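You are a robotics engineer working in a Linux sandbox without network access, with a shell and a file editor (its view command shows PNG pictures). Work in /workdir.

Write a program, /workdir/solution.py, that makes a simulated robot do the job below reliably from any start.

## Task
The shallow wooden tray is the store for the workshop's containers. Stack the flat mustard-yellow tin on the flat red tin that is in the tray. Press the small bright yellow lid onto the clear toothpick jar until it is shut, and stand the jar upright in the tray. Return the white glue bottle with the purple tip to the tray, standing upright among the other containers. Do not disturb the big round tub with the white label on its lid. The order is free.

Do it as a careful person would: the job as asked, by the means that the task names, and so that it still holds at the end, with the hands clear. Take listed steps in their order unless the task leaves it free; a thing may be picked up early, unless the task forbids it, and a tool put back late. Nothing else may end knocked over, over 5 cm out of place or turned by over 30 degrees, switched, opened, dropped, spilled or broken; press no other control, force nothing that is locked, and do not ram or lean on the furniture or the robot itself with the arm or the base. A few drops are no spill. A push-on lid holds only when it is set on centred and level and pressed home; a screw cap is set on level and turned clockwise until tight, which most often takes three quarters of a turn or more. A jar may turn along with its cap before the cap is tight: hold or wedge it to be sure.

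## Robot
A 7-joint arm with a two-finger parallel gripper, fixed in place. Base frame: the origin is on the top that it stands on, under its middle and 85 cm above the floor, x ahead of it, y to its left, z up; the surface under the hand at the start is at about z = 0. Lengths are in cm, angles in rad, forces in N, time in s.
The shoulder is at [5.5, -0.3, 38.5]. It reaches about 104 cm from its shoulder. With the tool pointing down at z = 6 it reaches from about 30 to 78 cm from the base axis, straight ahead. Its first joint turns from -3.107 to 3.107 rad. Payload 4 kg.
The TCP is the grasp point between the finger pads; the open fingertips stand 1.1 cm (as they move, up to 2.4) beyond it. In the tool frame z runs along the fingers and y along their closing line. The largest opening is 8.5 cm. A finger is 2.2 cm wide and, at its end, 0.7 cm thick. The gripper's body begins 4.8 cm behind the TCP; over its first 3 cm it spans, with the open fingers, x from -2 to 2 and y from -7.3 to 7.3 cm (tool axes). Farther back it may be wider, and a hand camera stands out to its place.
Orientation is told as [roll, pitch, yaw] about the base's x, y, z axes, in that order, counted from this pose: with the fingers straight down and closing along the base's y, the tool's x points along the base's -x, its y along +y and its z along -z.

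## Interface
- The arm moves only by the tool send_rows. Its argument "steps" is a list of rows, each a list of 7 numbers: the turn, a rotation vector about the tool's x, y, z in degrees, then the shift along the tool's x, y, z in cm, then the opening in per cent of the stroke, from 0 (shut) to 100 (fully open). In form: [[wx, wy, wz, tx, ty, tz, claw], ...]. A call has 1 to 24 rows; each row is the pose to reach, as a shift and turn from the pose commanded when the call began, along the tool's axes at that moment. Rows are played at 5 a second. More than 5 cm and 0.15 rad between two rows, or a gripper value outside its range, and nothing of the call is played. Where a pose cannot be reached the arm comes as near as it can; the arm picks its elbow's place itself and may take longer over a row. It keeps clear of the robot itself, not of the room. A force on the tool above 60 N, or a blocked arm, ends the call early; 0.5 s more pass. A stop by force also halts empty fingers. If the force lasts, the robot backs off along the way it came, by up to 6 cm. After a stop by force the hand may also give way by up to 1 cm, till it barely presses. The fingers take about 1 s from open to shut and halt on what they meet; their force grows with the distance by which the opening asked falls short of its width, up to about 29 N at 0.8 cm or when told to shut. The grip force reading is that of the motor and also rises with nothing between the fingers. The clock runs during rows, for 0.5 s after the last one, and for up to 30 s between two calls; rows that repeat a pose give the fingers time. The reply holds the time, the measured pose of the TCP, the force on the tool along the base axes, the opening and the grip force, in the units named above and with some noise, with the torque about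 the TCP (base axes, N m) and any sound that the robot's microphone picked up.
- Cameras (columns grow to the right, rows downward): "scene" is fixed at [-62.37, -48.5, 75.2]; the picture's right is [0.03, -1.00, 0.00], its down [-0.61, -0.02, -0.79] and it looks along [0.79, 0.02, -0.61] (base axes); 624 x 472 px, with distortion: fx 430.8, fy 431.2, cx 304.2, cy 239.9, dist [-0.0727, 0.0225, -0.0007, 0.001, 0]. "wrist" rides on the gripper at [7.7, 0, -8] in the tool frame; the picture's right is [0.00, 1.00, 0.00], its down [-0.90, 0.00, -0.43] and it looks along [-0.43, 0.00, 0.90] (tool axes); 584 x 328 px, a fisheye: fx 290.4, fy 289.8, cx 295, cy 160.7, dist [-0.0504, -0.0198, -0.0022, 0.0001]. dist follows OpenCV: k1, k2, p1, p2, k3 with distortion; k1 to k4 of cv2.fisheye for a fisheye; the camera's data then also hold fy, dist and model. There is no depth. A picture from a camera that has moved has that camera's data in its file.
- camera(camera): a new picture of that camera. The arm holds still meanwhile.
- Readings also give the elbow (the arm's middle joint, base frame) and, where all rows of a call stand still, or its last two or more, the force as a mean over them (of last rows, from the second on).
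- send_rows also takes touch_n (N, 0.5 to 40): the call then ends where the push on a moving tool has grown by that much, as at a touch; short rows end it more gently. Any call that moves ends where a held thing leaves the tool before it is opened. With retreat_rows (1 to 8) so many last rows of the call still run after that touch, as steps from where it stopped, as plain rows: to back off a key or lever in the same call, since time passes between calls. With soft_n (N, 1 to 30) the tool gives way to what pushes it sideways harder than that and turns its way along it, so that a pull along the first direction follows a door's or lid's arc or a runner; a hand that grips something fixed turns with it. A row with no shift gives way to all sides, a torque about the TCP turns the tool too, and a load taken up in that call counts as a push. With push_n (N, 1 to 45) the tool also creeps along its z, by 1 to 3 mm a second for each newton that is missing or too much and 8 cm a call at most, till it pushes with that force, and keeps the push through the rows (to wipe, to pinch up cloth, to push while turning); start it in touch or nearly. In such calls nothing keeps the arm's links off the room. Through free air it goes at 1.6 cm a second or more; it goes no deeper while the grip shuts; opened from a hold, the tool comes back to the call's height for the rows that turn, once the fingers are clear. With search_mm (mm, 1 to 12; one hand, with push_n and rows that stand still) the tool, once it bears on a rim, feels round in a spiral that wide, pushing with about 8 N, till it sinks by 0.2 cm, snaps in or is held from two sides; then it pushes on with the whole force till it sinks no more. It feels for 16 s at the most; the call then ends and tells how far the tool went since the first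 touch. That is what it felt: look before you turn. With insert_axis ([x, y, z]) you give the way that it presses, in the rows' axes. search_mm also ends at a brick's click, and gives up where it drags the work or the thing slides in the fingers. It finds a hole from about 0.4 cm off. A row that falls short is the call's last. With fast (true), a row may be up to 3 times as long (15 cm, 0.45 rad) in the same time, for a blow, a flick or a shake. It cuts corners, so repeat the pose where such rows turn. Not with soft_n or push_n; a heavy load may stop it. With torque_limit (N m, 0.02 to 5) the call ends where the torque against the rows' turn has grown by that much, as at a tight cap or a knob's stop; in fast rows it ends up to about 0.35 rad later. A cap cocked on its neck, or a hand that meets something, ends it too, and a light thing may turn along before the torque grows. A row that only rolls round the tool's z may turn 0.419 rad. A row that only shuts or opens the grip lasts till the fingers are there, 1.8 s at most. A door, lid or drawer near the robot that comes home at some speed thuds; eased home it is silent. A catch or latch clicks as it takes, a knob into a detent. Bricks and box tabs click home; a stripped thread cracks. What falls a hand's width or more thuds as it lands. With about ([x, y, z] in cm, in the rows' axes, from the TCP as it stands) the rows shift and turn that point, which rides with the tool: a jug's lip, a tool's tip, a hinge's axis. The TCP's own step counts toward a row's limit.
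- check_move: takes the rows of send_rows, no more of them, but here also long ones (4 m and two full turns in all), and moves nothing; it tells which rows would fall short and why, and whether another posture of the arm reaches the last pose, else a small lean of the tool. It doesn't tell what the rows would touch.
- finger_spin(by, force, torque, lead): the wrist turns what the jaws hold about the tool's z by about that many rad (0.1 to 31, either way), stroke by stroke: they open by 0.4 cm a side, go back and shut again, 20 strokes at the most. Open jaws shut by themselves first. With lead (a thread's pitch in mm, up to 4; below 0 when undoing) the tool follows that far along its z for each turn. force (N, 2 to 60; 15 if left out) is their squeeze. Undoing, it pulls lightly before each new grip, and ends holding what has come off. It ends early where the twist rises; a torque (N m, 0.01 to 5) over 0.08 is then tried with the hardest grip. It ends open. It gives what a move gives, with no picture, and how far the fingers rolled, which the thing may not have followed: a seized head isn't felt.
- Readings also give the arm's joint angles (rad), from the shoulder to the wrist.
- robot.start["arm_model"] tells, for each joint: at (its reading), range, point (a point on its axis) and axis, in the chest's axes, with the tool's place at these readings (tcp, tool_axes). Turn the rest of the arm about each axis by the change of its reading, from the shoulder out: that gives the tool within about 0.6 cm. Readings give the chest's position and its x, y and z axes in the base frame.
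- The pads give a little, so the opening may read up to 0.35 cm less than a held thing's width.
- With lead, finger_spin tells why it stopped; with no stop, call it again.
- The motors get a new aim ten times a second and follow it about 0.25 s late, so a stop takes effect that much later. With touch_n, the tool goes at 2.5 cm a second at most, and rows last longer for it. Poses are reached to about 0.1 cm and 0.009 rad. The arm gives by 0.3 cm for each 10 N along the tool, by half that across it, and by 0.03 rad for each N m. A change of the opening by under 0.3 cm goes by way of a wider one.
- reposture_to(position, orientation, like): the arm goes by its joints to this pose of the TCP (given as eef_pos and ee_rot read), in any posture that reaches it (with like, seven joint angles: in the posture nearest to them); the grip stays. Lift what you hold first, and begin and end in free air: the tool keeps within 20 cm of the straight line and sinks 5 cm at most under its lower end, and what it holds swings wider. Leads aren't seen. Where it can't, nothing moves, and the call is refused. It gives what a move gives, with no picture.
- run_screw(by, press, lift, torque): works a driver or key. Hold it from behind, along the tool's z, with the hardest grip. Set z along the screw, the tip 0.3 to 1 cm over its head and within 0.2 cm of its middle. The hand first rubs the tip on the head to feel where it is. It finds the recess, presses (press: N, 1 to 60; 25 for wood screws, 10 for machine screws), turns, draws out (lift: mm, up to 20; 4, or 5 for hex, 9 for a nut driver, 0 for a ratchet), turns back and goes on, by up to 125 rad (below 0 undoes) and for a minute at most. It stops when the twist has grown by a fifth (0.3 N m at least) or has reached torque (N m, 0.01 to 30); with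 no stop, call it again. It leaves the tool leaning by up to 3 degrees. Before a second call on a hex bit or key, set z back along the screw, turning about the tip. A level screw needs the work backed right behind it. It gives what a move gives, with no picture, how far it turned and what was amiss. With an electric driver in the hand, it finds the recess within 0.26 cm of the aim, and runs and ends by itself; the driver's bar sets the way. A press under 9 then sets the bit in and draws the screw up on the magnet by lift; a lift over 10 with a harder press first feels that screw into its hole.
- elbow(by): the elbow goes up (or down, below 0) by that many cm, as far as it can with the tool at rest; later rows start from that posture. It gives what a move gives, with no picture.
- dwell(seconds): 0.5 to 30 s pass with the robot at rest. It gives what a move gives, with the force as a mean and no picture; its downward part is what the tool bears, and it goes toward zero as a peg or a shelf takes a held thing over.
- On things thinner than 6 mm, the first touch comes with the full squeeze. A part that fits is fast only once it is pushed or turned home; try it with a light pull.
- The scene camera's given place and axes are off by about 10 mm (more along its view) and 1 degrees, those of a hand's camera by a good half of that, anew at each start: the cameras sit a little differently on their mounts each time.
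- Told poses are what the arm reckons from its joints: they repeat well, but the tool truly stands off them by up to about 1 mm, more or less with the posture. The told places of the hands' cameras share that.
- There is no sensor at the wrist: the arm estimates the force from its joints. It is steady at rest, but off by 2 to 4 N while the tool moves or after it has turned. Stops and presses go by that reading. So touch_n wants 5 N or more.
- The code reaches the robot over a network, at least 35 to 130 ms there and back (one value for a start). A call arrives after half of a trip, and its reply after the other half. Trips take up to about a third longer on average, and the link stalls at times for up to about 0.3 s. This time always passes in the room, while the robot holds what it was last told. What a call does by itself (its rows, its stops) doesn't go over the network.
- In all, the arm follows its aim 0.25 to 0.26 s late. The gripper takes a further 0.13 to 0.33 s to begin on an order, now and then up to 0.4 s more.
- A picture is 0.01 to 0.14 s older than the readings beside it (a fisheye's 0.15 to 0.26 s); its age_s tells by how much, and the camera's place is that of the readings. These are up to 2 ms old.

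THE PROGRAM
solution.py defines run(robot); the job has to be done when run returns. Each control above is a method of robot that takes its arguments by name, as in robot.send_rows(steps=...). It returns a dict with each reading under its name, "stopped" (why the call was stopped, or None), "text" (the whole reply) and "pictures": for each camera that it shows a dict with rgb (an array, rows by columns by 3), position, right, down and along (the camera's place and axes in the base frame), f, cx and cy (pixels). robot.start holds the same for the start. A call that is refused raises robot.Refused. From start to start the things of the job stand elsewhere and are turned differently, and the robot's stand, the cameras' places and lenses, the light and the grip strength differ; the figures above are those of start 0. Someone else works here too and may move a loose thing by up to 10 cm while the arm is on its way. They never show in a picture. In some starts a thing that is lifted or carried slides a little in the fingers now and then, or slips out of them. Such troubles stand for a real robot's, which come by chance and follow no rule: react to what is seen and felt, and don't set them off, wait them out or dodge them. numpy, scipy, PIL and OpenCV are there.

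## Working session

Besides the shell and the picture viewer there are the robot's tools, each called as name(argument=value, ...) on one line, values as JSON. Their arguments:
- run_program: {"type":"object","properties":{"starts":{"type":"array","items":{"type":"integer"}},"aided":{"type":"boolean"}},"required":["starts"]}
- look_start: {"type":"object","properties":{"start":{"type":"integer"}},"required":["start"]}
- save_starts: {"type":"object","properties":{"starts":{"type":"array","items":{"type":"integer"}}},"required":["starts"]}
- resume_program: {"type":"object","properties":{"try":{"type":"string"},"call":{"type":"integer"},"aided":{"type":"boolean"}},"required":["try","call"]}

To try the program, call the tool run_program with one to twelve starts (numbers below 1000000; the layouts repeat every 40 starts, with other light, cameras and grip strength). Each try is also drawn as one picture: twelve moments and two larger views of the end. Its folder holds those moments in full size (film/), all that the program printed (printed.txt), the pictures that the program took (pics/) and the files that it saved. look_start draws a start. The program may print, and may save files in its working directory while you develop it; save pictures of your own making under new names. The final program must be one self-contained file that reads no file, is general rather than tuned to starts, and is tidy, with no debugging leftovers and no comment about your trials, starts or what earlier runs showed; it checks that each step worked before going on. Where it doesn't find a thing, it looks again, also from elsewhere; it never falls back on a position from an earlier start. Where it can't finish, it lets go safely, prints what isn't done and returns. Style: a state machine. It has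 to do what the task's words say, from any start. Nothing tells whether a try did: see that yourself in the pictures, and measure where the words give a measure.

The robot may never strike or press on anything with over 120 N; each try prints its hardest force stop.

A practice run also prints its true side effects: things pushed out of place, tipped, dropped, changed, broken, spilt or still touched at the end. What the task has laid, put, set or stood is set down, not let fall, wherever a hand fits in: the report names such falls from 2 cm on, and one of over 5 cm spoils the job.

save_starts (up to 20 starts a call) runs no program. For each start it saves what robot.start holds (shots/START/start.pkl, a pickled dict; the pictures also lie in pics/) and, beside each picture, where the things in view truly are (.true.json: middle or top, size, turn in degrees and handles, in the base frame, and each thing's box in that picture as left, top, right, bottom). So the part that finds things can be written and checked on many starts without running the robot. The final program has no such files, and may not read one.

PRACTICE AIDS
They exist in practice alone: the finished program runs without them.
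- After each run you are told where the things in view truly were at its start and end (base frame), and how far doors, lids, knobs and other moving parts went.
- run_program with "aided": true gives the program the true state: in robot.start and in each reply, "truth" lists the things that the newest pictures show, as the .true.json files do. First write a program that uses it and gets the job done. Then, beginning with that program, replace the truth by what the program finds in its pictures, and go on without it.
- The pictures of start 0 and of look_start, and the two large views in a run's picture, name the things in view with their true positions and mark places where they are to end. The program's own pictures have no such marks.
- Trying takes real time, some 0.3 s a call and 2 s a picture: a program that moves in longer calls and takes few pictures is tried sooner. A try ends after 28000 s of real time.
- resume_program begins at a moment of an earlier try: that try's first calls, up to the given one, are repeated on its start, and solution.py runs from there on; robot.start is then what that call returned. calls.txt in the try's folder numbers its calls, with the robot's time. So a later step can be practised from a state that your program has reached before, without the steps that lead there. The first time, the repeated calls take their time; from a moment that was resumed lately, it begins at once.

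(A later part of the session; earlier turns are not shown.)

```bash
cd /workdir && cat src/p4_world.py src/p5_planning.py src/p6_arm.py
```

```text
# ---------------------------------------------------------------------------
# What is known of the room, and how much room the hand has in it
# ---------------------------------------------------------------------------

BASE_RADIUS = 15.5


def hand_boxes(opening):
    """The hand as boxes (x, y and z ranges in the tool frame); the first six make the fingers."""
    tip, gap = fingertip(opening), opening / 2
    finger = [((-1.1, 1.1), (gap, gap + 0.75), (tip - 2.0, tip)),
              ((-1.1, 1.1), (gap, gap + 1.3), (tip - 4.2, tip - 2.0)),
              ((-1.9, 1.9), (gap, gap + 3.1), (tip - 7.0, tip - 4.2))]
    return finger + [(x, (-y[1], -y[0]), z) for x, y, z in finger] + [
        ((-2.0, 2.0), (-6.6, 6.6), (-9.5, -4.8)),
        ((-5.5, 0.0), (-3.0, 3.0), (-12.0, -7.0)),
        ((0.0, 9.7), (-1.8, 1.8), (-11.5, -7.0)),
        ((0.0, 8.5), (-4.7, 4.7), (-17.0, -13.5))]


def box_surface(box, spacing=1.2):
    lines = [np.linspace(low, high, int(np.ceil((high - low) / spacing)) + 1) for low, high in box]
    grid = np.stack(np.meshgrid(*lines, indexing="ij"), axis=-1)
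    inner = np.zeros(grid.shape[:3], bool)
    inner[1:-1, 1:-1, 1:-1] = True
    return grid[~inner]


@lru_cache(maxsize=None)
def hand_points(opening):
    wrist = lathe(*[(4.6, -z) for z in (7.8, 10, 12.5, 15, 18, 22, 26, 31, 36)])[::3]
    return np.vstack([wrist] + [box_surface(box) for box in hand_boxes(opening)])


def placed(poses, local):
    return np.array([pose.to_base(local) for pose in poses])


@dataclass
class World:
    things: dict = field(default_factory=dict)
    walls: list = field(default_factory=list)  # (outward normal, offset)
    bare: np.ndarray = field(default_factory=lambda: np.zeros((0, 3)))  # places well inside the worktop
    litter: np.ndarray = field(default_factory=lambda: np.zeros((0, 3)))  # small bits on the tray's floor

    def note(self, thing):
        self.things[thing.kind] = thing

    def inside_tray(self, points):
        """How far points lie inside the tray's inner walls (below 0: outside them)."""
        over = np.abs(self.things[TRAY].to_local(points)[..., :2]) - TRAY_SIZE[:2] / 2
        outside = np.linalg.norm(np.maximum(over, 0), axis=-1) + np.minimum(over.max(-1), 0)
        return -outside - TRAY_WALL

    def ground(self, points):
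        return TRAY_FLOOR * (self.inside_tray(points) > 0) if TRAY in self.things else 0.0 * points[..., 2]

    def prisms(self, points, skip):
        """For each obstacle: the points' level distance from it, and its top."""
        xy = points[..., :2]
        yield np.linalg.norm(xy, axis=-1) - BASE_RADIUS, 45.0
        for normal, offset in self.walls:
            yield offset - xy @ normal[:2], 200.0
        for kind, thing in self.things.items():
            if kind is TRAY:
                yield np.abs(self.inside_tray(points) + TRAY_WALL / 2) - TRAY_WALL / 2, TRAY_SIZE[2]
            elif kind not in skip:
                yield from thing.prisms(xy)

    def room(self, points, skip=()):
        return least_gap(points, self.prisms(points, skip))

    def lift_needed(self, points, skip):
        """For each set of points along a way: how far it must rise to pass over what is beside it."""
        lifts = []
        for gap, top in self.prisms(points, skip):
            beside = 1.8 if top < 40 else min(1.8, gap[[0, -1]].min() - 0.1)
            lifts.append(np.where(gap < beside, top + 1.2 - points[..., 2], -99.0).max(-1))
        return np.max(lifts, axis=0)

    def floor_gap(self, spots, kind):
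        """Level distance between a thing standing at each spot and its neighbours."""
        return np.min([gap for gap, _ in self.prisms(spots, (kind,))], axis=0) - kind.radius

    def tray_spot(self, kind, later):
        """The roomiest place in the tray that also leaves room for the kinds that come later."""
        x, y = np.meshgrid(*[np.arange(-side / 2, side / 2, 0.4) for side in TRAY_SIZE[:2]])
        spots = self.things[TRAY].to_base(np.c_[x.ravel(), y.ravel(), np.full(x.size, TRAY_FLOOR)])
        spots = spots[self.inside_tray(spots) > 2]

        def gaps(of):
            to_litter = cdist(spots, self.litter).min(1, initial=99.0) - of.radius
            return np.minimum(self.floor_gap(spots, of), np.maximum(to_litter + 0.4, 0.2))

        score = gaps(kind)
        for other in later:
            shared = np.minimum(gaps(other), cdist(spots, spots) - kind.radius - other.radius).max(1)
            score = np.minimum(score, shared) + 0.1 * score
        best = np.argmax(score)
        return spots[best] if gaps(kind)[best] > 0 else None

    def free_spots(self, thing, count=8):
        """Places on the worktop with room all round, handy for the arm and not far from the thing."""
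        gap = self.floor_gap(self.bare, thing.kind)
        radius = np.linalg.norm(self.bare[:, :2] - SHOULDER[:2], axis=1)
        cost = (np.linalg.norm(self.bare - thing.middle, axis=1) + 6 * np.maximum(11 - gap, 0)
                + 6 * np.maximum(np.abs(radius - 52) - 14, 0))
        spots = []
        for i in np.argsort(cost):
            if len(spots) < count and gap[i] > 3 and all(apart(self.bare[i], spot) > 6 for spot in spots):
                spots.append(self.bare[i])
        return spots


def least_gap(points, prisms):
    """The least distance from each set of points to upright prisms (below 0: inside one)."""
    gaps = []
    for gap, top in prisms:
        over = points[..., 2] - top
        gaps.append((np.hypot(np.maximum(gap, 0), np.maximum(over, 0)) + np.minimum(np.maximum(gap, over), 0)).min(-1))
    return np.min(gaps, axis=0)


def plan_view(views, points):
    """Each view's brightness at a grid of points; NaN where it doesn't show them."""
    layers = []
    for view in views:
        pixels = view.project(points.reshape(-1, 3))
        layer = view.sample(view.rgb.mean(2), pixels.reshape(*points.shape[:2], 2))
        layer[~view.shows(pixels).reshape(layer.shape)] = np.nan
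        layers.append(layer)
    return np.array(layers)


def map_worktop(world, views):
    """Note the extent of the dark worktop round the tray, and the bright wall behind it."""
    x, y = np.meshgrid(*2 * [np.arange(-60.0, 60.5)])
    grid, distance = world.things[TRAY].foot + np.stack([x, y, 0 * x], axis=-1), np.hypot(x, y)
    layers = plan_view(views, grid)
    layers /= np.nanpercentile(layers[:, distance < 30], 25, axis=1)[:, None, None]
    light = np.fmin.reduce(layers)
    seen = np.isfinite(light) & (distance < 55)

    steps = []
    for angle in np.radians(np.arange(0, 360, 1.5)):
        band = np.round(x[seen] * np.cos(angle) + y[seen] * np.sin(angle)).astype(int) + 60
        profile = np.bincount(band, light[seen], 121) / (np.bincount(band, minlength=121) + 10)
        rise = np.convolve(profile, [1] * 4 + [-1] * 4, "same")[77:110] / 4
        steps.append((rise.max(), angle, 16.5 + np.argmax(rise)))
    rise, angle, offset = max(steps)
    if rise > 1.0:
        world.walls = [(level(angle), offset + level(angle) @ world.things[TRAY].foot - 1.0)]

    regions, _ = ndimage.label((np.nan_to_num(light, nan=9.0) < 1.5) | (world.inside_tray(grid) > -4))
    inland = ndimage.distance_transform_edt(np.pad(regions == regions[60, 60], 1))[1:-1, 1:-1]
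    world.bare = grid[(inland > 7) & (x % 2 == 0) & (y % 2 == 0)]


def map_litter(world, views):
    """Note small dark bits that lie on the tray's floor, so that nothing is stood on them."""
    x, y = np.meshgrid(*[np.arange(-side / 2, side / 2, 0.1) for side in TRAY_SIZE[:2]])
    grid = world.things[TRAY].to_base(np.stack([x, y, TRAY_FLOOR + 0.2 + 0 * x], axis=-1))
    shade = [layer / cv2.morphologyEx(np.nan_to_num(layer) + 1e-3, cv2.MORPH_CLOSE, np.ones((13, 13)))
             for layer in plan_view(views, grid)]
    dark = (np.ma.median(np.ma.masked_invalid(shade), axis=0).filled(1.0) < 0.89) & (world.inside_tray(grid) > 0)
    regions, _ = ndimage.label(ndimage.binary_dilation(dark, iterations=3))
    small = [i + 1 for i, box in enumerate(ndimage.find_objects(regions))
             if max(side.stop - side.start for side in box) < 26 and np.sum(dark[box]) > 12]
    world.litter = grid[dark & np.isin(regions, small)]


# ---------------------------------------------------------------------------
# Planning: grips, places to look from, and routes
# ---------------------------------------------------------------------------

ROLLS = np.radians(np.arange(-150, 151, 10))
LEANS = sorted(np.arange(-9, 17) / 10, key=lambda lean: abs(lean - 0.01))
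CAMERA_PLACE, CAMERA_SLANT = np.array([7.7, 0.0, -8.0]), 0.445
CRUISE_HEIGHT = 23.0


class Setback(Exception):
    """A step did not go as planned; the text says what was seen or felt."""


def jaw_opening(width):
    """The opening with which the fingers pass a thing of this width."""
    return min(width + 2.2, FULL_OPEN)


def in_tool(thing, pose):
    return Thing(thing.kind, pose.to_tool(thing.foot), pose.axes.T @ thing.axes)


def in_base(held, pose):
    return Thing(held.kind, pose.to_base(held.foot), pose.axes @ held.axes)


def standing_pose(held, foot, heading):
    """The tool pose at which the held thing stands upright on foot."""
    lean = np.arctan2(held.axis[0], -held.axis[2])
    return Pose(foot - tool_axes(heading, lean) @ held.foot, heading, lean)


def roomiest(world, poses, width, rise, skip, roll):
    """The pose with the best mix of room, spare reach (also 'rise' higher) and little turning; and its cost."""
    reach = np.array([min(reach_margin(pose), reach_margin(pose.shifted(rise * UP))) for pose in poses])
    poses, reach = [pose for pose, margin in zip(poses, reach) if margin > 0], reach[reach > 0]
    if not poses:
        return None, np.inf
    room = np.minimum(*[world.room(placed(poses, hand_points(opening)), skip) for opening in (width, jaw_opening(width))])
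    turning = np.array([abs(pose.roll - roll) + abs(pose.roll) for pose in poses])
    cost = (np.interp(room, [0.15, 0.7, 1.5, 4.0], [3.0, 0.8, 0.3, 0.0]) + np.interp(reach, [0, 1.5], [0.2, 0.0])
            + 0.05 * turning + np.where(room < 0.15, np.inf, 0.0))
    return (poses[np.argmin(cost)], cost.min()) if np.isfinite(cost.min()) else (None, np.inf)


def grip_pose(world, thing, handle, heading, lean):
    """The pose that has the handle between the pads and the hand off the ground, or None."""
    pose = Pose(thing.along(handle.height), heading, lean)
    pose = pose.shifted((handle.bite - fingertip(handle.width)) * pose.axes[:, 2])
    points = pose.to_base(hand_points(handle.width))
    rise = max(0.25 + world.ground(thing.middle) - points[:, 2].min(), 0.0)
    return pose.shifted(rise * UP) if rise < 0.6 else None


def hover_rise(thing, pose, opening):
    """How far above a grip pose the fingers are clear of the thing's top."""
    return max(thing.points[:, 2].max() + 1.5 - pose.to_base(hand_points(opening))[:, 2].min(), 2.0)


def plan_standing(world, held, width, foot, roll, skip=()):
    """The best tool pose for standing the held thing on foot, and its cost."""
    poses = [standing_pose(held, foot, azimuth(foot) + r) for r in ROLLS]
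    stood, opened = in_base(held, poses[0]), poses[0].to_base(hand_points(jaw_opening(width)))
    short = max(0.2 + world.ground(foot) - poses[0].to_base(hand_points(width))[:, 2].min(), 0.0)
    if short > 1.2 or least_gap(opened, stood.prisms(opened[:, :2])) < 0.2:
        return None, np.inf
    poses = [pose.shifted(short * UP) for pose in poses]
    pose, cost = roomiest(world, poses, width, hover_rise(stood, poses[0], width), (held.kind, *skip), roll)
    return pose, cost + short


@dataclass(frozen=True)
class Move:
    """Take a thing of this kind with this grip, and stand it on foot."""
    kind: Kind
    handle: Handle
    grip: Pose
    foot: np.ndarray


def plan_move(world, thing, feet, roll, skip=()):
    """The best way to stand the thing on one of these feet, or None."""
    handle = thing.kind.lying_handle if thing.tilt > 0.6 and thing.kind.lying_handle else thing.kind.handle
    fans = [azimuth(thing.middle) + ROLLS] if thing.tilt < 0.05 else [[bearing(thing.axis) + side] for side in (0, np.pi)]
    best, best_cost = None, np.inf
    for lean, headings in product(LEANS, fans):
        poses = [pose for pose in (grip_pose(world, thing, handle, heading, lean) for heading in headings) if pose]
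        if not poses or abs(lean) >= best_cost:
            continue
        grip, grip_cost = roomiest(world, poses, handle.width, hover_rise(thing, poses[0], handle.width), (thing.kind,), roll)
        for order, foot in enumerate(feet):
            cost = abs(lean) + grip_cost + 0.1 * order
            if cost < best_cost:
                cost += plan_standing(world, in_tool(thing, grip), handle.width, foot, grip.roll, skip)[1]
            if cost < best_cost:
                best, best_cost = Move(thing.kind, handle, grip, foot), cost
    return best


def view_pose(target, distance, heading, lean, aside=0.12):
    """The tool pose from which the wrist camera sees target, 'aside' rad above the picture's middle."""
    sight = np.array([-np.sin(CAMERA_SLANT - aside), 0.0, np.cos(CAMERA_SLANT - aside)])
    return Pose(target - tool_axes(heading, lean) @ (CAMERA_PLACE + distance * sight), heading, lean)


def plan_view_pose(world, target, distance, heading, opening):
    """A free pose to look at target from, as near to the wished distance and heading as can be."""
    choices = sorted(((abs(spin) + 1.5 * abs(lean) + 0.1 * extra, spin, lean, extra)
                      for spin in np.radians(np.arange(-180, 180, 20)) for lean in LEANS[:20] for extra in (0, 5, 11)))
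    for _, spin, lean, extra in choices:
        pose = view_pose(target, distance + extra, heading + spin, lean)
        if reach_margin(pose) > 0.5:
            points = pose.to_base(hand_points(opening))
            if points[:, 2].min() > 2.5 and world.room(points) > 2.0:
                return pose
    raise Setback("there is no free place to look from")


def plan_preview(world, target, final, held, width):
    """A pose near the final one, turned alike, from which target is seen past the held thing; or None."""
    for distance in np.arange(12.0, 26.0):
        pose = view_pose(target, distance, final.heading, final.lean, aside=0.25)
        points = pose.to_base(np.vstack([hand_points(width), held.points]))
        if pose.p[2] > final.p[2] + 1.2 and reach_margin(pose) > 0 and world.room(points, (held.kind,)) > 1.2:
            return pose
    return None


def course(start, roll, goal, bulge, step):
    """Evenly spaced poses from start to goal, in a line that bows out sideways by bulge."""
    shift, spin = goal.p - start.p, goal.roll - roll
    length = np.linalg.norm(shift[:2]) + 1.2 * abs(bulge)
    swing = abs(spin + wrap(azimuth(goal.p) - azimuth(start.p))) + abs(goal.lean - start.lean)
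    share = np.linspace(0, 1, int(max(length / step, swing / 0.08)) + 2)
    bow = bulge * np.sin(np.pi / 2 * np.minimum(1, 3 * np.minimum(share, 1 - share)))
    places = start.p + np.outer(share, shift) + np.outer(bow, level(bearing(shift) + np.pi / 2))
    return [Pose(p, azimuth(p) + roll + t * spin, start.lean + t * (goal.lean - start.lean)) for p, t in zip(places, share)]


def raised(world, poses, shape, step, cruise, skip):
    """The poses at heights that clear everything: at cruise height, or as low as can be without one."""
    points, z = placed(poses, shape), np.array([pose.p[2] for pose in poses])
    need = z + np.maximum(world.lift_needed(points, skip), 1.3 - points[..., 2].min(-1))
    need = ndimage.maximum_filter1d(need, 3, mode="nearest")
    need[[0, -1]] = np.maximum(need, z)[[0, -1]]
    slope = step * np.abs(np.subtract.outer(np.arange(len(z)), np.arange(len(z))))
    if cruise is not None:
        need = np.max([need, z, np.minimum(cruise, np.minimum(z[0] + 1.2 * slope[0], z[-1] + 1.2 * slope[-1]))], axis=0)
    return [replace(pose, p=at_height(pose.p, height)) for pose, height in zip(poses, np.max(need - slope, axis=1))]


def plan_route(world, start, roll, goal, opening, held=None):
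    """Poses from start to goal: well above everything with an empty hand, low and round things with a load."""
    shape = np.vstack([hand_points(opening)] + ([held.points] if held else []))
    step, skip = (1.5, (held.kind,)) if held else (3.0, ())
    bulges = (0, 5, -5, 9, -9, 13, -13, 20, -20) if apart(start.p, goal.p) > 12 else (0,)
    least_reach = min(reach_margin(start), 0.0) - 0.3

    def drop_risk(poses):
        return sum(1 + 0.4 * in_base(held, pose).points[:, 2].min() for pose in poses)

    for cruise in (None,) if held else (CRUISE_HEIGHT, 0.0):
        routes = (raised(world, course(start, roll, goal, bulge, step), shape, step, cruise, skip) for bulge in bulges)
        routes = (poses for poses in routes if min(reach_margin(pose) for pose in poses[1:]) > least_reach)
        best = min(routes, key=drop_risk, default=None) if held else next(routes, None)
        if best:
            corners = [start] + best + [goal]
            return [pose for a, b in zip(corners, corners[1:]) for pose in straight(a, b, 1.5 * step)]
    raise Setback("there is no clear route")


# ---------------------------------------------------------------------------
# The arm, its fingers and its cameras
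# ---------------------------------------------------------------------------

class Arm:
    def __init__(self, robot):
        self.robot = robot
        self.reading = robot.start
        self.aim = tool_of(robot.start)[1]  # the tool axes last commanded; rows are counted along them
        self.claw = 100.0
        self.mount = np.zeros(6)
        self.sounds = []

    @property
    def pose(self):
        return pose_of(self.reading)

    @property
    def roll(self):
        """The pose's roll, on the side to which the last joint is wound."""
        roll, joint = self.pose.roll, self.reading["joint angles"][6]
        return roll + 2 * np.pi * np.sign(joint) * (abs(roll - joint) > np.pi)

    @property
    def width(self):
        return float(np.clip(round(self.reading["gripper_width"], 1), 0.0, FULL_OPEN))

    def send(self, rows, **options):
        try:
            self.reading = self.robot.send_rows(steps=[[*map(float, row), self.claw] for row in rows], **options)
        except self.robot.Refused as refusal:
            raise Setback(f"a move was refused: {refusal}")
        self.sounds.append(str(self.reading.get("heard") or ""))
        axes = tool_of(self.reading)[1]
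        if self.reading["stopped"] or np.linalg.norm(turn_of(self.aim @ axes.T)) > 0.02:
            self.aim = axes
        return self.reading["stopped"]

    def follow(self, poses, touch=None):
        """Go through the poses. With touch (N), stop at such a push and return True."""
        poses = list(poses) + ([] if touch else 2 * [poses[-1]])
        for first in range(0, len(poses), 24):
            batch, (p, axes), aim = poses[first:first + 24], tool_of(self.reading), self.aim
            rows = [[*np.degrees(turn_of(aim.T @ pose.axes @ axes.T @ aim)), *(pose.p - p) @ aim] for pose in batch]
            self.aim = batch[-1].axes @ axes.T @ aim
            stopped = self.send(rows, **({"touch_n": touch} if touch else {}))
            if stopped and touch and "left the tool" not in stopped:
                return True
            if stopped:
                raise Setback(stopped)
            if np.linalg.norm(self.pose.p - batch[-1].p) > 1.0:
                raise Setback("the arm fell short of a pose")
        return False

    def slide(self, goal, step=2.0, touch=None):
        return self.follow(straight(self.pose, goal, step), touch)

    def settle(self, goal, tolerance=0.04):
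        """Go to a nearby pose and take out what the arm is off by."""
        for _ in range(4):
            p, axes = tool_of(self.reading)
            if np.linalg.norm(p - goal.p) < tolerance and np.linalg.norm(turn_of(axes @ goal.axes.T)) < 0.006:
                return
            self.slide(goal)

    def rise(self, height):
        """Go up by this much, drawing in or out a little where the reach asks for it."""
        start = self.pose
        goals = [start.shifted(height * UP + out * level(azimuth(start.p))) for out in (0, -0.5, 0.5, -1, 1, -2, 2, -4, 4)]
        self.slide(next((goal for goal in goals if reach_margin(goal) > -0.2), goals[0]), step=1.5)

    def grip(self, opening):
        self.claw = 100.0 * opening / FULL_OPEN
        self.send(np.zeros((3, 6)))

    def wait(self, seconds):
        self.reading = self.robot.dwell(seconds=seconds)

    def look(self):
        return self.wrist_view(self.robot.camera(camera="wrist")["pictures"]["wrist"])

    def look_from_afar(self):
        return View(self.robot.camera(camera="scene")["pictures"]["scene"], np.zeros(6))

    def wrist_view(self, picture):
        p, axes = tool_of(self.reading)
        fingers = [p + np.array(list(product(*box))) @ axes.T for box in hand_boxes(self.width)[:6]]
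        return View(picture, self.mount).past(fingers)
```

```bash
cd /workdir && cat src/p7_job.py; cat src/dev.py src/exp1.py build.py
```

```text
# ---------------------------------------------------------------------------
# The job, as a state machine
# ---------------------------------------------------------------------------

class State(Enum):
    SURVEY = auto()    # find the tray and the things, and calibrate the wrist camera
    CHOOSE = auto()    # pick the next move
    APPROACH = auto()  # look closely, and bring the open fingers round the thing
    GRASP = auto()     # shut the fingers, lift, and see that it has come along
    CARRY = auto()     # take it to just over its place, and see that both are as expected
    SET_DOWN = auto()  # lower it till it touches, and let go
    PRESS = auto()     # press the lid home
    INSPECT = auto()   # see where and how the thing now stands
    RECOVER = auto()   # after a setback: free the hand safely
    REVIEW = auto()    # look over the finished tray
    LEAVE = auto()     # take the hand away and report
    DONE = auto()


STEPS = {TIN: "the mustard tin is not stacked on the red tin",
         LID: "the lid is not shut on the jar",
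         SHUT_JAR: "the shut jar does not stand in the tray",
         BOTTLE: "the glue bottle does not stand in the tray"}
MOST_TRIES = 10
GOOD_MATCH = 0.6
TOUCH, PRESS_FORCE = 6.0, 14.0


class Job:
    def __init__(self, robot):
        self.arm = Arm(robot)
        self.world = World()
        self.things = self.world.things
        self.tries = Counter()
        self.subject = None  # the kind of thing being worked on
        self.move = None
        self.held = None     # the thing in the fingers, in the tool frame
        self.held_seen = None
        self.final = None    # the tool pose at which the held thing stands on its place

    def run(self):
        state = State.SURVEY
        while state is not State.DONE:
            try:
                state = getattr(self, state.name.lower())()
            except Setback as setback:
                print(f"{state.name.lower()}: {setback}")
                self.tries["setbacks"] += 1
                state = State.RECOVER if state is not State.LEAVE else State.DONE
        for kind in self.pending():
            print(f"Not done: {STEPS[kind]}.")

    # -- What is done, and what belongs where --------------------------------

    def pending(self):
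        return [kind for kind in STEPS if not self.is_done(kind)]

    def is_done(self, kind):
        thing = self.things.get(kind)
        if kind is LID:
            return SHUT_JAR in self.things
        if thing is None or not thing.upright or (self.held and self.held.kind is kind):
            return False
        if kind is TIN:
            return RED_TIN in self.things and np.linalg.norm(thing.foot - self.things[RED_TIN].along(RED_TIN.height)) < 0.8
        return self.world.inside_tray(thing.foot) > 1.8 and abs(thing.foot[2] - TRAY_FLOOR) < 0.3

    def destination(self, kind):
        """Where the thing's foot belongs, or None."""
        if kind in BASES:
            base = self.things.get(BASES[kind])
            return base.along(base.kind.height) if base and base.upright else None
        return self.world.tray_spot(kind, [other for other in (SHUT_JAR, BOTTLE) if other is not kind and not self.is_done(other)])

    # -- Moving and looking --------------------------------------------------

    def travel(self, goal):
        arm = self.arm
        arm.follow(plan_route(self.world, arm.pose, arm.roll, goal, arm.width, self.held))

    def look_at(self, target, distance, heading):
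        self.travel(plan_view_pose(self.world, target, distance, heading, self.arm.width))
        return self.arm.look()

    def recognise(self, kind, views):
        """The thing as these views show it, or None."""
        known = self.things.get(kind)
        matches = []
        if known and known.upright:
            matches.append(refit(known, sliding(kind), views))
        if best_of(matches)[1] < 0.8:
            matches += [find_standing(kind, views, height, allowed) for height, allowed in self.supports(kind)]
        thing, match = best_of(matches)
        return thing if match > GOOD_MATCH else None

    def supports(self, kind):
        """The heights on which a thing may stand, each with a test of whether it is over that support."""
        world = self.world
        yield TRAY_FLOOR, lambda thing: world.inside_tray(thing.foot) > 0
        if kind not in (TUB, RED_TIN):
            yield 0.0, lambda thing: world.inside_tray(thing.foot) < -TRAY_WALL
        base = self.things.get(BASES.get(kind))
        if base:
            yield base.along(base.kind.height)[2], lambda thing: apart(thing.foot, base.foot) < base.kind.radius

    def notice_changes(self, view):
        """Follow loose things that this view shows to stand elsewhere than they did."""
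        for kind, thing in list(self.things.items()):
            if (kind.handle and kind is not self.subject and thing.upright and thing.foot[2] == 0
                    and view.shows(view.project(thing.mark), 15)[0]):
                seen = self.recognise(kind, [view])
                if seen and 1.0 < apart(seen.foot, thing.foot) < 14:
                    print(f"The {kind.name} stands {apart(seen.foot, thing.foot):.0f} cm from where it was.")
                    self.world.note(seen)

    def examine(self, kind, place):
        """Look closely from two sides for the thing near this place, and note it if it is there."""
        heading = azimuth(place) + np.clip(self.arm.roll, -1.2, 1.2)
        views = [self.look_at(place, 24, heading),
                 self.look_at(place, 19, heading - 1.1 * np.sign(self.arm.roll + 1e-3))]
        thing = self.recognise(kind, views)
        if thing:
            self.world.note(thing)
            self.notice_changes(views[0])
        return thing

    def search(self, kind):
        """Look for the thing from high over its last place and over the worktop, and examine what may be it."""
        tray, known = self.things[TRAY], self.things.pop(kind, None)
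        places = [tray.to_base([u, v, 0]) for u, v in ((0, 0), (0, 26), (0, -26), (12, 0), (-12, 0))]
        examined = []
        for place in ([at_height(known.middle, 0)] if known else []) + places:
            try:
                view = self.look_at(place, 42, self.arm.pose.heading)
                for spot in self.sightings(kind, view):
                    if all(apart(spot, other) > 4 for other in examined):
                        examined.append(spot)
                        if self.examine(kind, spot):
                            return True
            except Setback as setback:
                print(f"search: {setback}")
        return False

    def sightings(self, kind, view):
        """Places where the view shows something of the thing's colour."""
        thing, match = best_of(find_standing(kind, [view], height, allowed) for height, allowed in self.supports(kind))
        spots = [thing.mark] if match > 0.3 else []
        if kind is not JAR:
            spots += [view.on_plane(centre, 2.0)[0] for centre, _ in patches(view, kind.colour)[:2]]
        return [spot for spot in spots if apart(spot, SHOULDER) < 105]

    def held_now(self, view):
        """The held thing in the tool frame, moved by as much as the view shows it to have slid."""
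        pose = self.arm.pose
        before = in_base(self.held_seen, pose)
        thing, match = refit(before, FLOATING, [view], 0.4)
        if match > GOOD_MATCH and np.linalg.norm(thing.foot - before.foot) < 0.1:
            return self.held
        in_plane = np.vstack([FLOATING, np.append(np.zeros(3), pose.axes[:, 1])])
        starts = [before.nudged(np.append(pose.axes @ [x, 0, z], np.zeros(3))) for x in (0, -0.8, 0.8) for z in (0, -0.8, 0.8)]
        thing, match = best_of(refit(start, in_plane, [view], 0.8) for start in starts)
        if match < 0.4:
            raise Setback(f"the {before.kind.name} is not seen in the fingers as it was")
        thing = in_tool(thing, pose)
        return Thing(thing.kind, self.held.foot + thing.foot - self.held_seen.foot, thing.axes @ self.held_seen.axes.T @ self.held.axes)

    # -- States --------------------------------------------------------------

    def survey(self):
        arm, world = self.arm, self.world
        self.tries["surveys"] += 1
        tray, match = best_of(find_standing(TRAY, [view]) for view in (arm.look_from_afar(), arm.look()))
        if match < 0.25:
            arm.slide(replace(arm.pose.shifted(3 * UP), heading=arm.pose.heading - 0.8 * np.sign(arm.roll)))
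            raise Setback("the tray is not in sight")

        side = np.sign(arm.roll)
        centre = tray.along(TRAY.height)
        over_tray = replace(arm.pose, p=at_height(centre, max(arm.pose.p[2], 30.0)))
        arm.follow(course(arm.pose, arm.roll, replace(over_tray, heading=azimuth(centre) + np.clip(arm.roll, -2.6, 2.6)), 0, 3.0))
        views = [self.look_at(centre, 42, azimuth(centre) + side * roll) for roll in (1.5, 0.0, -1.5)]
        tray, _ = find_standing(TRAY, views, allowed=lambda thing: apart(thing.foot, centre) < 12)
        if tray is None:
            raise Setback("the tray is not seen from above")
        (tray,), _ = fit([tray], [TURNING], views, (2.0, 1.0, 0.5, 0.25), arm.mount)
        world.note(tray)
        map_worktop(world, views)
        for kind in (TUB, RED_TIN, TIN, LID, JAR, BOTTLE):
            thing = self.recognise(kind, views) or next(filter(None, (self.recognise(kind, [view]) for view in views)), None)
            if thing:
                world.note(thing)
        for kind in (BOTTLE, TUB, RED_TIN, TIN, LID, JAR):
            if kind not in self.things:
                self.search(kind)
        if TUB not in self.things or RED_TIN not in self.things:
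            raise Setback("the containers in the tray are not seen")

        red = self.things[RED_TIN].mark
        views += [self.look_at(red, 22, azimuth(red) + side * roll) for roll in (-1.4, 0.0, 1.4)]
        kinds = [kind for kind in (TRAY, RED_TIN, TUB, TIN, LID) if kind in self.things and self.things[kind].upright]
        things, _ = fit([self.things[kind] for kind in kinds], [sliding(kind) for kind in kinds], views, (0.8, 0.4, 0.2, 0.12), arm.mount)
        for thing in things:
            world.note(thing)
        map_litter(world, views)
        self.tries["surveyed"] = 1
        return State.CHOOSE

    def choose(self):
        for kind in self.pending():
            if self.tries[kind] >= MOST_TRIES or (kind is SHUT_JAR and kind not in self.things):
                continue
            self.tries[kind] += 1
            missing = [needed for needed in (kind, BASES.get(kind)) if needed and needed not in self.things]
            if missing:
                self.tries[kind] += 3
                self.subject = missing[0]
                return State.INSPECT
            self.move = self.plan(self.things[kind])
            if self.move:
                self.subject = self.move.kind
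                return State.APPROACH
            print(f"choose: no way is found to move the {kind.name}")
        return State.REVIEW

    def plan(self, thing):
        """Straight to its place if that can be; else to a handier place first; else a neighbour out of its way."""
        world, roll, foot = self.world, self.arm.roll, self.destination(thing.kind)
        if foot is None:
            return None
        move = plan_move(world, thing, [foot], roll, (JAR,) if thing.kind is LID else ()) if thing.upright else None
        loose = [other for other in self.things.values() if other.kind.handle and other.kind is not JAR]
        for other in sorted(loose, key=lambda other: apart(other.middle, thing.middle)):
            if move is None and apart(other.middle, thing.middle) < 16:
                move = plan_move(world, other, world.free_spots(other), roll)
        return move

    def approach(self):
        arm, move = self.arm, self.move
        believed, opening = self.things[move.kind], jaw_opening(move.handle.width)
        arm.grip(opening)

        def check(views, allowance):
            thing = self.recognise(move.kind, views)
            if thing is None:
                raise Setback(f"the {move.kind.name} is not seen where it was")
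            self.world.note(thing)
            shift = thing.along(move.handle.height) - believed.along(move.handle.height)
            if np.linalg.norm(shift) > allowance:
                raise Setback(f"the {move.kind.name} is {np.linalg.norm(shift):.1f} cm from where it was")
            return move.grip.shifted(shift)

        view = self.look_at(believed.mark, 24, move.grip.heading)
        self.notice_changes(view)
        grip = check([view], 1.5)
        rise = hover_rise(believed, move.grip, opening)
        steep = view_pose(self.things[move.kind].mark, 14, grip.heading, grip.lean, aside=0.25)
        if move.kind is LID and reach_margin(steep) > 0 and self.world.room(steep.to_base(hand_points(opening))) > 1:
            self.travel(steep)
            grip = check([arm.look()], 1.8)
            self.travel(grip.shifted(rise * UP))
            if self.recognise(LID, [arm.look()]) is None:
                raise Setback("the lid is not seen where it was")
        else:
            self.travel(grip.shifted(rise * UP))
            grip = check([arm.look()], 1.8)
        arm.settle(grip.shifted(rise * UP), 0.1)
        if arm.slide(grip, step=0.5, touch=TOUCH + 2):
            raise Setback(f"the fingers met something on the way down to the {move.kind.name}")
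        arm.settle(grip, 0.06)
        return State.GRASP

    def grasp(self):
        arm, move = self.arm, self.move
        thing = self.things[move.kind]
        seen, match = refit(thing, STANDING, [arm.look()], 0.6)
        if match < 0.4 or apart(seen.foot, thing.foot) > 0.6:
            raise Setback(f"the {move.kind.name} is not between the fingers")
        arm.grip(0.0)
        if abs(arm.width - move.handle.width) > 0.6:
            raise Setback(f"the fingers shut to {arm.width} cm on the {move.kind.name}")
        arm.wait(0.5)
        pose, held = arm.pose, in_tool(thing, arm.pose)
        self.held = replace(held, foot=held.foot - [0, held.along(move.handle.height)[1], 0])
        self.held_seen = in_tool(refit(in_base(self.held, pose), FLOATING, [arm.look()], 0.5)[0], pose)
        arm.slide(pose.shifted(1.5 * UP), step=0.5)
        return State.CARRY

    def carry(self):
        arm, world, move = self.arm, self.world, self.move
        base = self.things.get(BASES.get(move.kind))
        if base and apart(base.foot, move.foot) > base.kind.radius:
            base = None
        skip = (JAR,) if base and move.kind is LID else ()
        self.final, _ = plan_standing(world, self.held, move.handle.width, move.foot, arm.roll, skip)
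        if self.final is None:
            raise Setback(f"there is no room to set the {move.kind.name} down")

        preview = base and plan_preview(world, base.along(0.7 * base.kind.height), self.final, self.held, arm.width)
        self.travel(preview or self.final.shifted(1.2 * UP))
        view = arm.look()
        held = self.held_now(view)
        if held is not self.held:
            print(f"The {move.kind.name} has slid by {np.linalg.norm(held.middle - self.held.middle):.1f} cm in the fingers.")
            self.held_seen = Thing(held.kind, self.held_seen.foot + held.foot - self.held.foot, held.axes)
            self.held = held
            if base and move.kind is LID:
                raise Setback("the lid needs a fresh grip")
            return State.CARRY
        if not base:
            return State.SET_DOWN

        carried = in_base(self.held, arm.pose)
        seen = self.recognise(base.kind, [view.past([carried.shape(part) for part in carried.kind.parts])])
        if seen is None:
            del self.things[base.kind]
            raise Setback(f"the {base.kind.name} is not seen where it was")
        world.note(seen)
        self.move = replace(move, foot=seen.along(seen.kind.height))
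        if apart(seen.foot, base.foot) > 1.0:
            return State.CARRY
        self.final = self.final.shifted(self.move.foot - move.foot)
        self.travel(self.final.shifted(1.2 * UP))
        return State.PRESS if move.kind is LID else State.SET_DOWN

    def set_down(self):
        arm, final = self.arm, self.final
        arm.settle(final.shifted(1.2 * UP), 0.06)
        touched = arm.slide(final.shifted(-1.0 * UP), step=0.2, touch=TOUCH)
        if not touched or arm.pose.p[2] > final.p[2] + 0.6:
            raise Setback(f"the {self.held.kind.name} did not touch down at the expected height")
        self.let_go(Thing(self.held.kind, self.move.foot, self.yaw_of_held()))
        return State.INSPECT

    def yaw_of_held(self):
        return turn(bearing(in_base(self.held, self.arm.pose).axes[:, 0]) * UP)

    def let_go(self, thing):
        arm, opening = self.arm, jaw_opening(self.arm.width)
        self.world.note(thing)
        self.held = None
        arm.grip(opening)
        arm.rise(hover_rise(thing, arm.pose, opening))

    def press(self):
        arm, jar = self.arm, self.things[JAR]
        seated = self.final.shifted((LID_SEAT - JAR.height) * UP)
        ahead, across = level(seated.heading), level(seated.heading + np.pi / 2)
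        for x, y in PROBES:
            aim = seated.shifted(x * ahead + y * across)
            arm.settle(aim.shifted(1.4 * UP), 0.025)
            arm.sounds.clear()
            arm.slide(aim.shifted(-0.6 * UP), step=0.15, touch=PRESS_FORCE)
            if arm.pose.p[2] < seated.p[2] + 0.25 or "snap" in " ".join(arm.sounds):
                del self.things[JAR], self.things[LID]
                self.subject = SHUT_JAR
                self.let_go(Thing(SHUT_JAR, jar.foot))
                return State.INSPECT
            arm.slide(aim.shifted(1.4 * UP), step=0.5)
            if self.held_now(arm.look()) is not self.held:
                break
        raise Setback("the lid does not go onto the jar")

    def inspect(self):
        kind = self.subject
        known = self.things.get(kind)
        if not (known and self.examine(kind, known.mark)) and not self.search(kind):
            print(f"inspect: the {kind.name} is not found")
        return State.CHOOSE

    def recover(self):
        arm = self.arm
        if self.tries["setbacks"] > 40 or (self.tries["surveys"] > 5 and not self.tries["surveyed"]):
            return State.LEAVE
        if not self.tries["surveyed"]:
            return State.SURVEY
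        if self.held and arm.width > 1.0:
            carried = in_base(self.held, arm.pose)
            for foot in self.world.free_spots(carried):
                if plan_standing(self.world, self.held, arm.width, foot, arm.roll)[0]:
                    self.move = replace(self.move, foot=foot)
                    return State.CARRY
            return State.LEAVE
        if self.held:
            fallen = in_base(self.held, arm.pose)
            self.world.note(Thing(fallen.kind, at_height(fallen.foot, self.world.ground(fallen.foot))))
            self.held = None
            arm.wait(2.0)
        elif self.move:
            arm.grip(max(arm.width, jaw_opening(self.move.handle.width)))
        arm.rise(float(np.clip(CRUISE_HEIGHT - arm.pose.p[2], 0.5, 10)))
        return State.INSPECT

    def review(self):
        return State.LEAVE

    def leave(self):
        arm = self.arm
        if self.held:
            arm.slide(replace(arm.pose, p=at_height(arm.pose.p, 1.0)), step=0.3, touch=TOUCH)
            self.let_go(in_base(self.held, arm.pose))
        arm.rise(max(30.0 - arm.pose.p[2], 0.5))
        return State.DONE


BASES = {TIN: RED_TIN, LID: JAR}
PROBES = [(0, 0), (0.13, 0), (-0.13, 0), (0, 0.13), (0, -0.13)]


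def run(robot):
    Job(robot).run()


# ---- development harness (not part of the final program) ----
import pickle as _pk, builtins as _b, time as _time
_LOG=open('log.txt','w'); _SHOTS=[]; _TRUTH={}; _CUR={}
np.set_printoptions(precision=2,suppress=True,linewidth=220)
_NAMES={'parts tray':TRAY,'wood filler tub':TUB,'stain tin':RED_TIN,'wax tin':TIN,'toothpick jar':JAR,'toothpick jar lid':LID,'glue bottle':BOTTLE}
def log(*a): _b.print(*a,file=_LOG,flush=True)
def print(*a): log('!!',*a); _b.print(*a)
def _truth(r):
    for t in r.get('truth',[]):
        if 'centre' in t and t['name'] in _NAMES: _TRUTH[_NAMES[t['name']]]=t
class _Robot:
    def __init__(s,r): s.r=r; s.start=r.start; s.Refused=r.Refused; s.n=0; s.last=r.start; _truth(r.start)
    def send_rows(s,**k):
        r=s.last=s.r.send_rows(**k); s.n+=1
        log(f"   #{s.n} t{r['clock']:.0f} n{len(k['steps'])} tch{k.get('touch_n')} p{np.array(r['eef_pos'])} l{pose_of(r).lean:.2f} r{pose_of(r).roll:.2f} F{r['ft_force']} w{r['gripper_width']} q{np.array(r['joint angles'])}",r.get('heard') or '',(r['stopped'] or '')[:90]); return r
    def dwell(s,**k): s.n+=1; s.last=s.r.dwell(**k); return s.last
    def camera(s,**k):
        r=s.r.camera(**k); s.n+=1; _truth(r); j=_CUR['job']
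        t=_TRUTH.get(JAR if j.subject is SHUT_JAR else j.subject)
        log(f"   #{s.n} pic{len(_SHOTS)}",*( [t['centre'],'tilt',t['tilt']] if t else []))
        _SHOTS.append(dict(state=_CUR['state'],subject=j.subject and j.subject.name,camera=k['camera'],picture=r['pictures'][k['camera']],truth=r.get('truth'),reading={a:s.last[a] for a in('eef_pos','ee_rot','gripper_width','joint angles')},mount=j.arm.mount.copy(),
            things={a.name:(b.foot,b.axes) for a,b in j.things.items()},held=j.held and (j.held.kind.name,j.held.foot,j.held.axes,j.held_seen and (j.held_seen.foot,j.held_seen.axes)))); return r
def _wrap(name):
    f=getattr(Job,name)
    def g(self):
        _CUR['state']=name; log(name.upper(),self.subject and self.subject.name)
        r=f(self)
        if name in('survey','inspect','approach','carry'):
            o=[]
            for k,t in self.things.items():
                if name=='survey' or k is self.subject and name!='carry' or name=='carry' and k is BASES.get(self.subject):
                    T=_TRUTH.get(JAR if k is SHUT_JAR else k)
                    o.append(f"{k.name} {t.foot} tilt{t.tilt:.2f}"+(f" err{(t.along(3.5) if k is SHUT_JAR else t.middle)[:2]-T['centre'][:2]}" if T else ''))
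            log('  =',*o)
            if name=='survey': log('  mount',np.degrees(self.arm.mount[:3]),self.arm.mount[3:])
        return r
    setattr(Job,name,g)
for _s in State:
    if _s is not State.DONE: _wrap(_s.name.lower())
_rec=Job.recognise
def _recognise(self,kind,views):
    t=_rec(self,kind,views)
    if t is None or kind is self.subject or kind is BASES.get(self.subject): log('      rec',kind.name,len(views),None if t is None else (t.foot,round(float(t.tilt),2),round(float(refit(t,STANDING,views,0.2)[1]),2)))
    return t
Job.recognise=_recognise
def run(robot):
    j=_CUR['job']=Job(_Robot(robot))
    try: j.run()
    finally: _pk.dump(_SHOTS,open('shots.pkl','wb')); log('END',[k.name for k in j.pending()],_time.process_time())

def run(robot):
    j=_CUR['job']=Job(_Robot(robot)); a=j.arm
    j.survey(); T=j.things; _CUR['state']='exp'
    # side views
    for k,z,d in ((LID,1.4,11),(BOTTLE,15,14)):
        t=at_height(T[k].foot,z)
        for lean in (0.0,-0.3,-0.55,-0.75) if k is LID else (0.5,0.9,1.2,1.5):
            for roll in np.radians((0,40,-40,80,-80,120,-120,150,-150)):
                p=view_pose(t,d+(3 if k is LID else 0),azimuth(t)+roll,lean,0.0); P=p.to_base(hand_points(8.5))
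                if reach_margin(p)>0.5 and P[:,2].min()>0.6 and j.world.room(P)>1:
                    try: j.travel(p); j.subject=k; a.look(); break
                    except Setback as e: log(e)
    # repeatability
    g=Pose(at_height(T[JAR].foot,16),azimuth(T[JAR].foot),0.); j.travel(g); R=a.aim; c=a.pose.p.copy(); c0=c.copy(); r=robot
    def mv(d,n=1,hold=2,**k):
        nonlocal c
        d=np.array(d,float); rows=[[0,0,0,*((d*(i+1)/n)@R),100] for i in range(n)]; rows+=hold*[rows[-1]]
        o=r.send_rows(steps=np.array(rows).tolist(),**k); c=c+d; log('MV',d,n,hold,k,'err',np.array(o['eef_pos'])-c,o['ee_rot'])
    for i in range(3): mv([0,0,0])
    for i in range(6): mv([0,0,-0.3])
    for i in range(4): mv([0.05,0,0])
    for i in range(4): mv([0,0.05,0])
    for i in range(4): mv([0.01,0,0])
    for i in range(4): mv([0,0,2],4); mv([0,0,-2],10)
    for i in range(3): mv([0,0,2],4); mv([0,0,-2],10,0,touch_n=14)
    _pk.dump(_SHOTS,open('shots.pkl','wb'))
import glob,sys
def build(out,extra=(),upto=99):
    parts=[f for f in sorted(glob.glob('/workdir/src/p[0-9]_*.py')) if int(f.split('/p')[-1][0])<=upto]
    open(out,'w').write(''.join(open(f).read() for f in parts+list(extra)))
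if __name__=='__main__':
    build('/workdir/lib.py'); build('/workdir/solution.py',sys.argv[1:])
```

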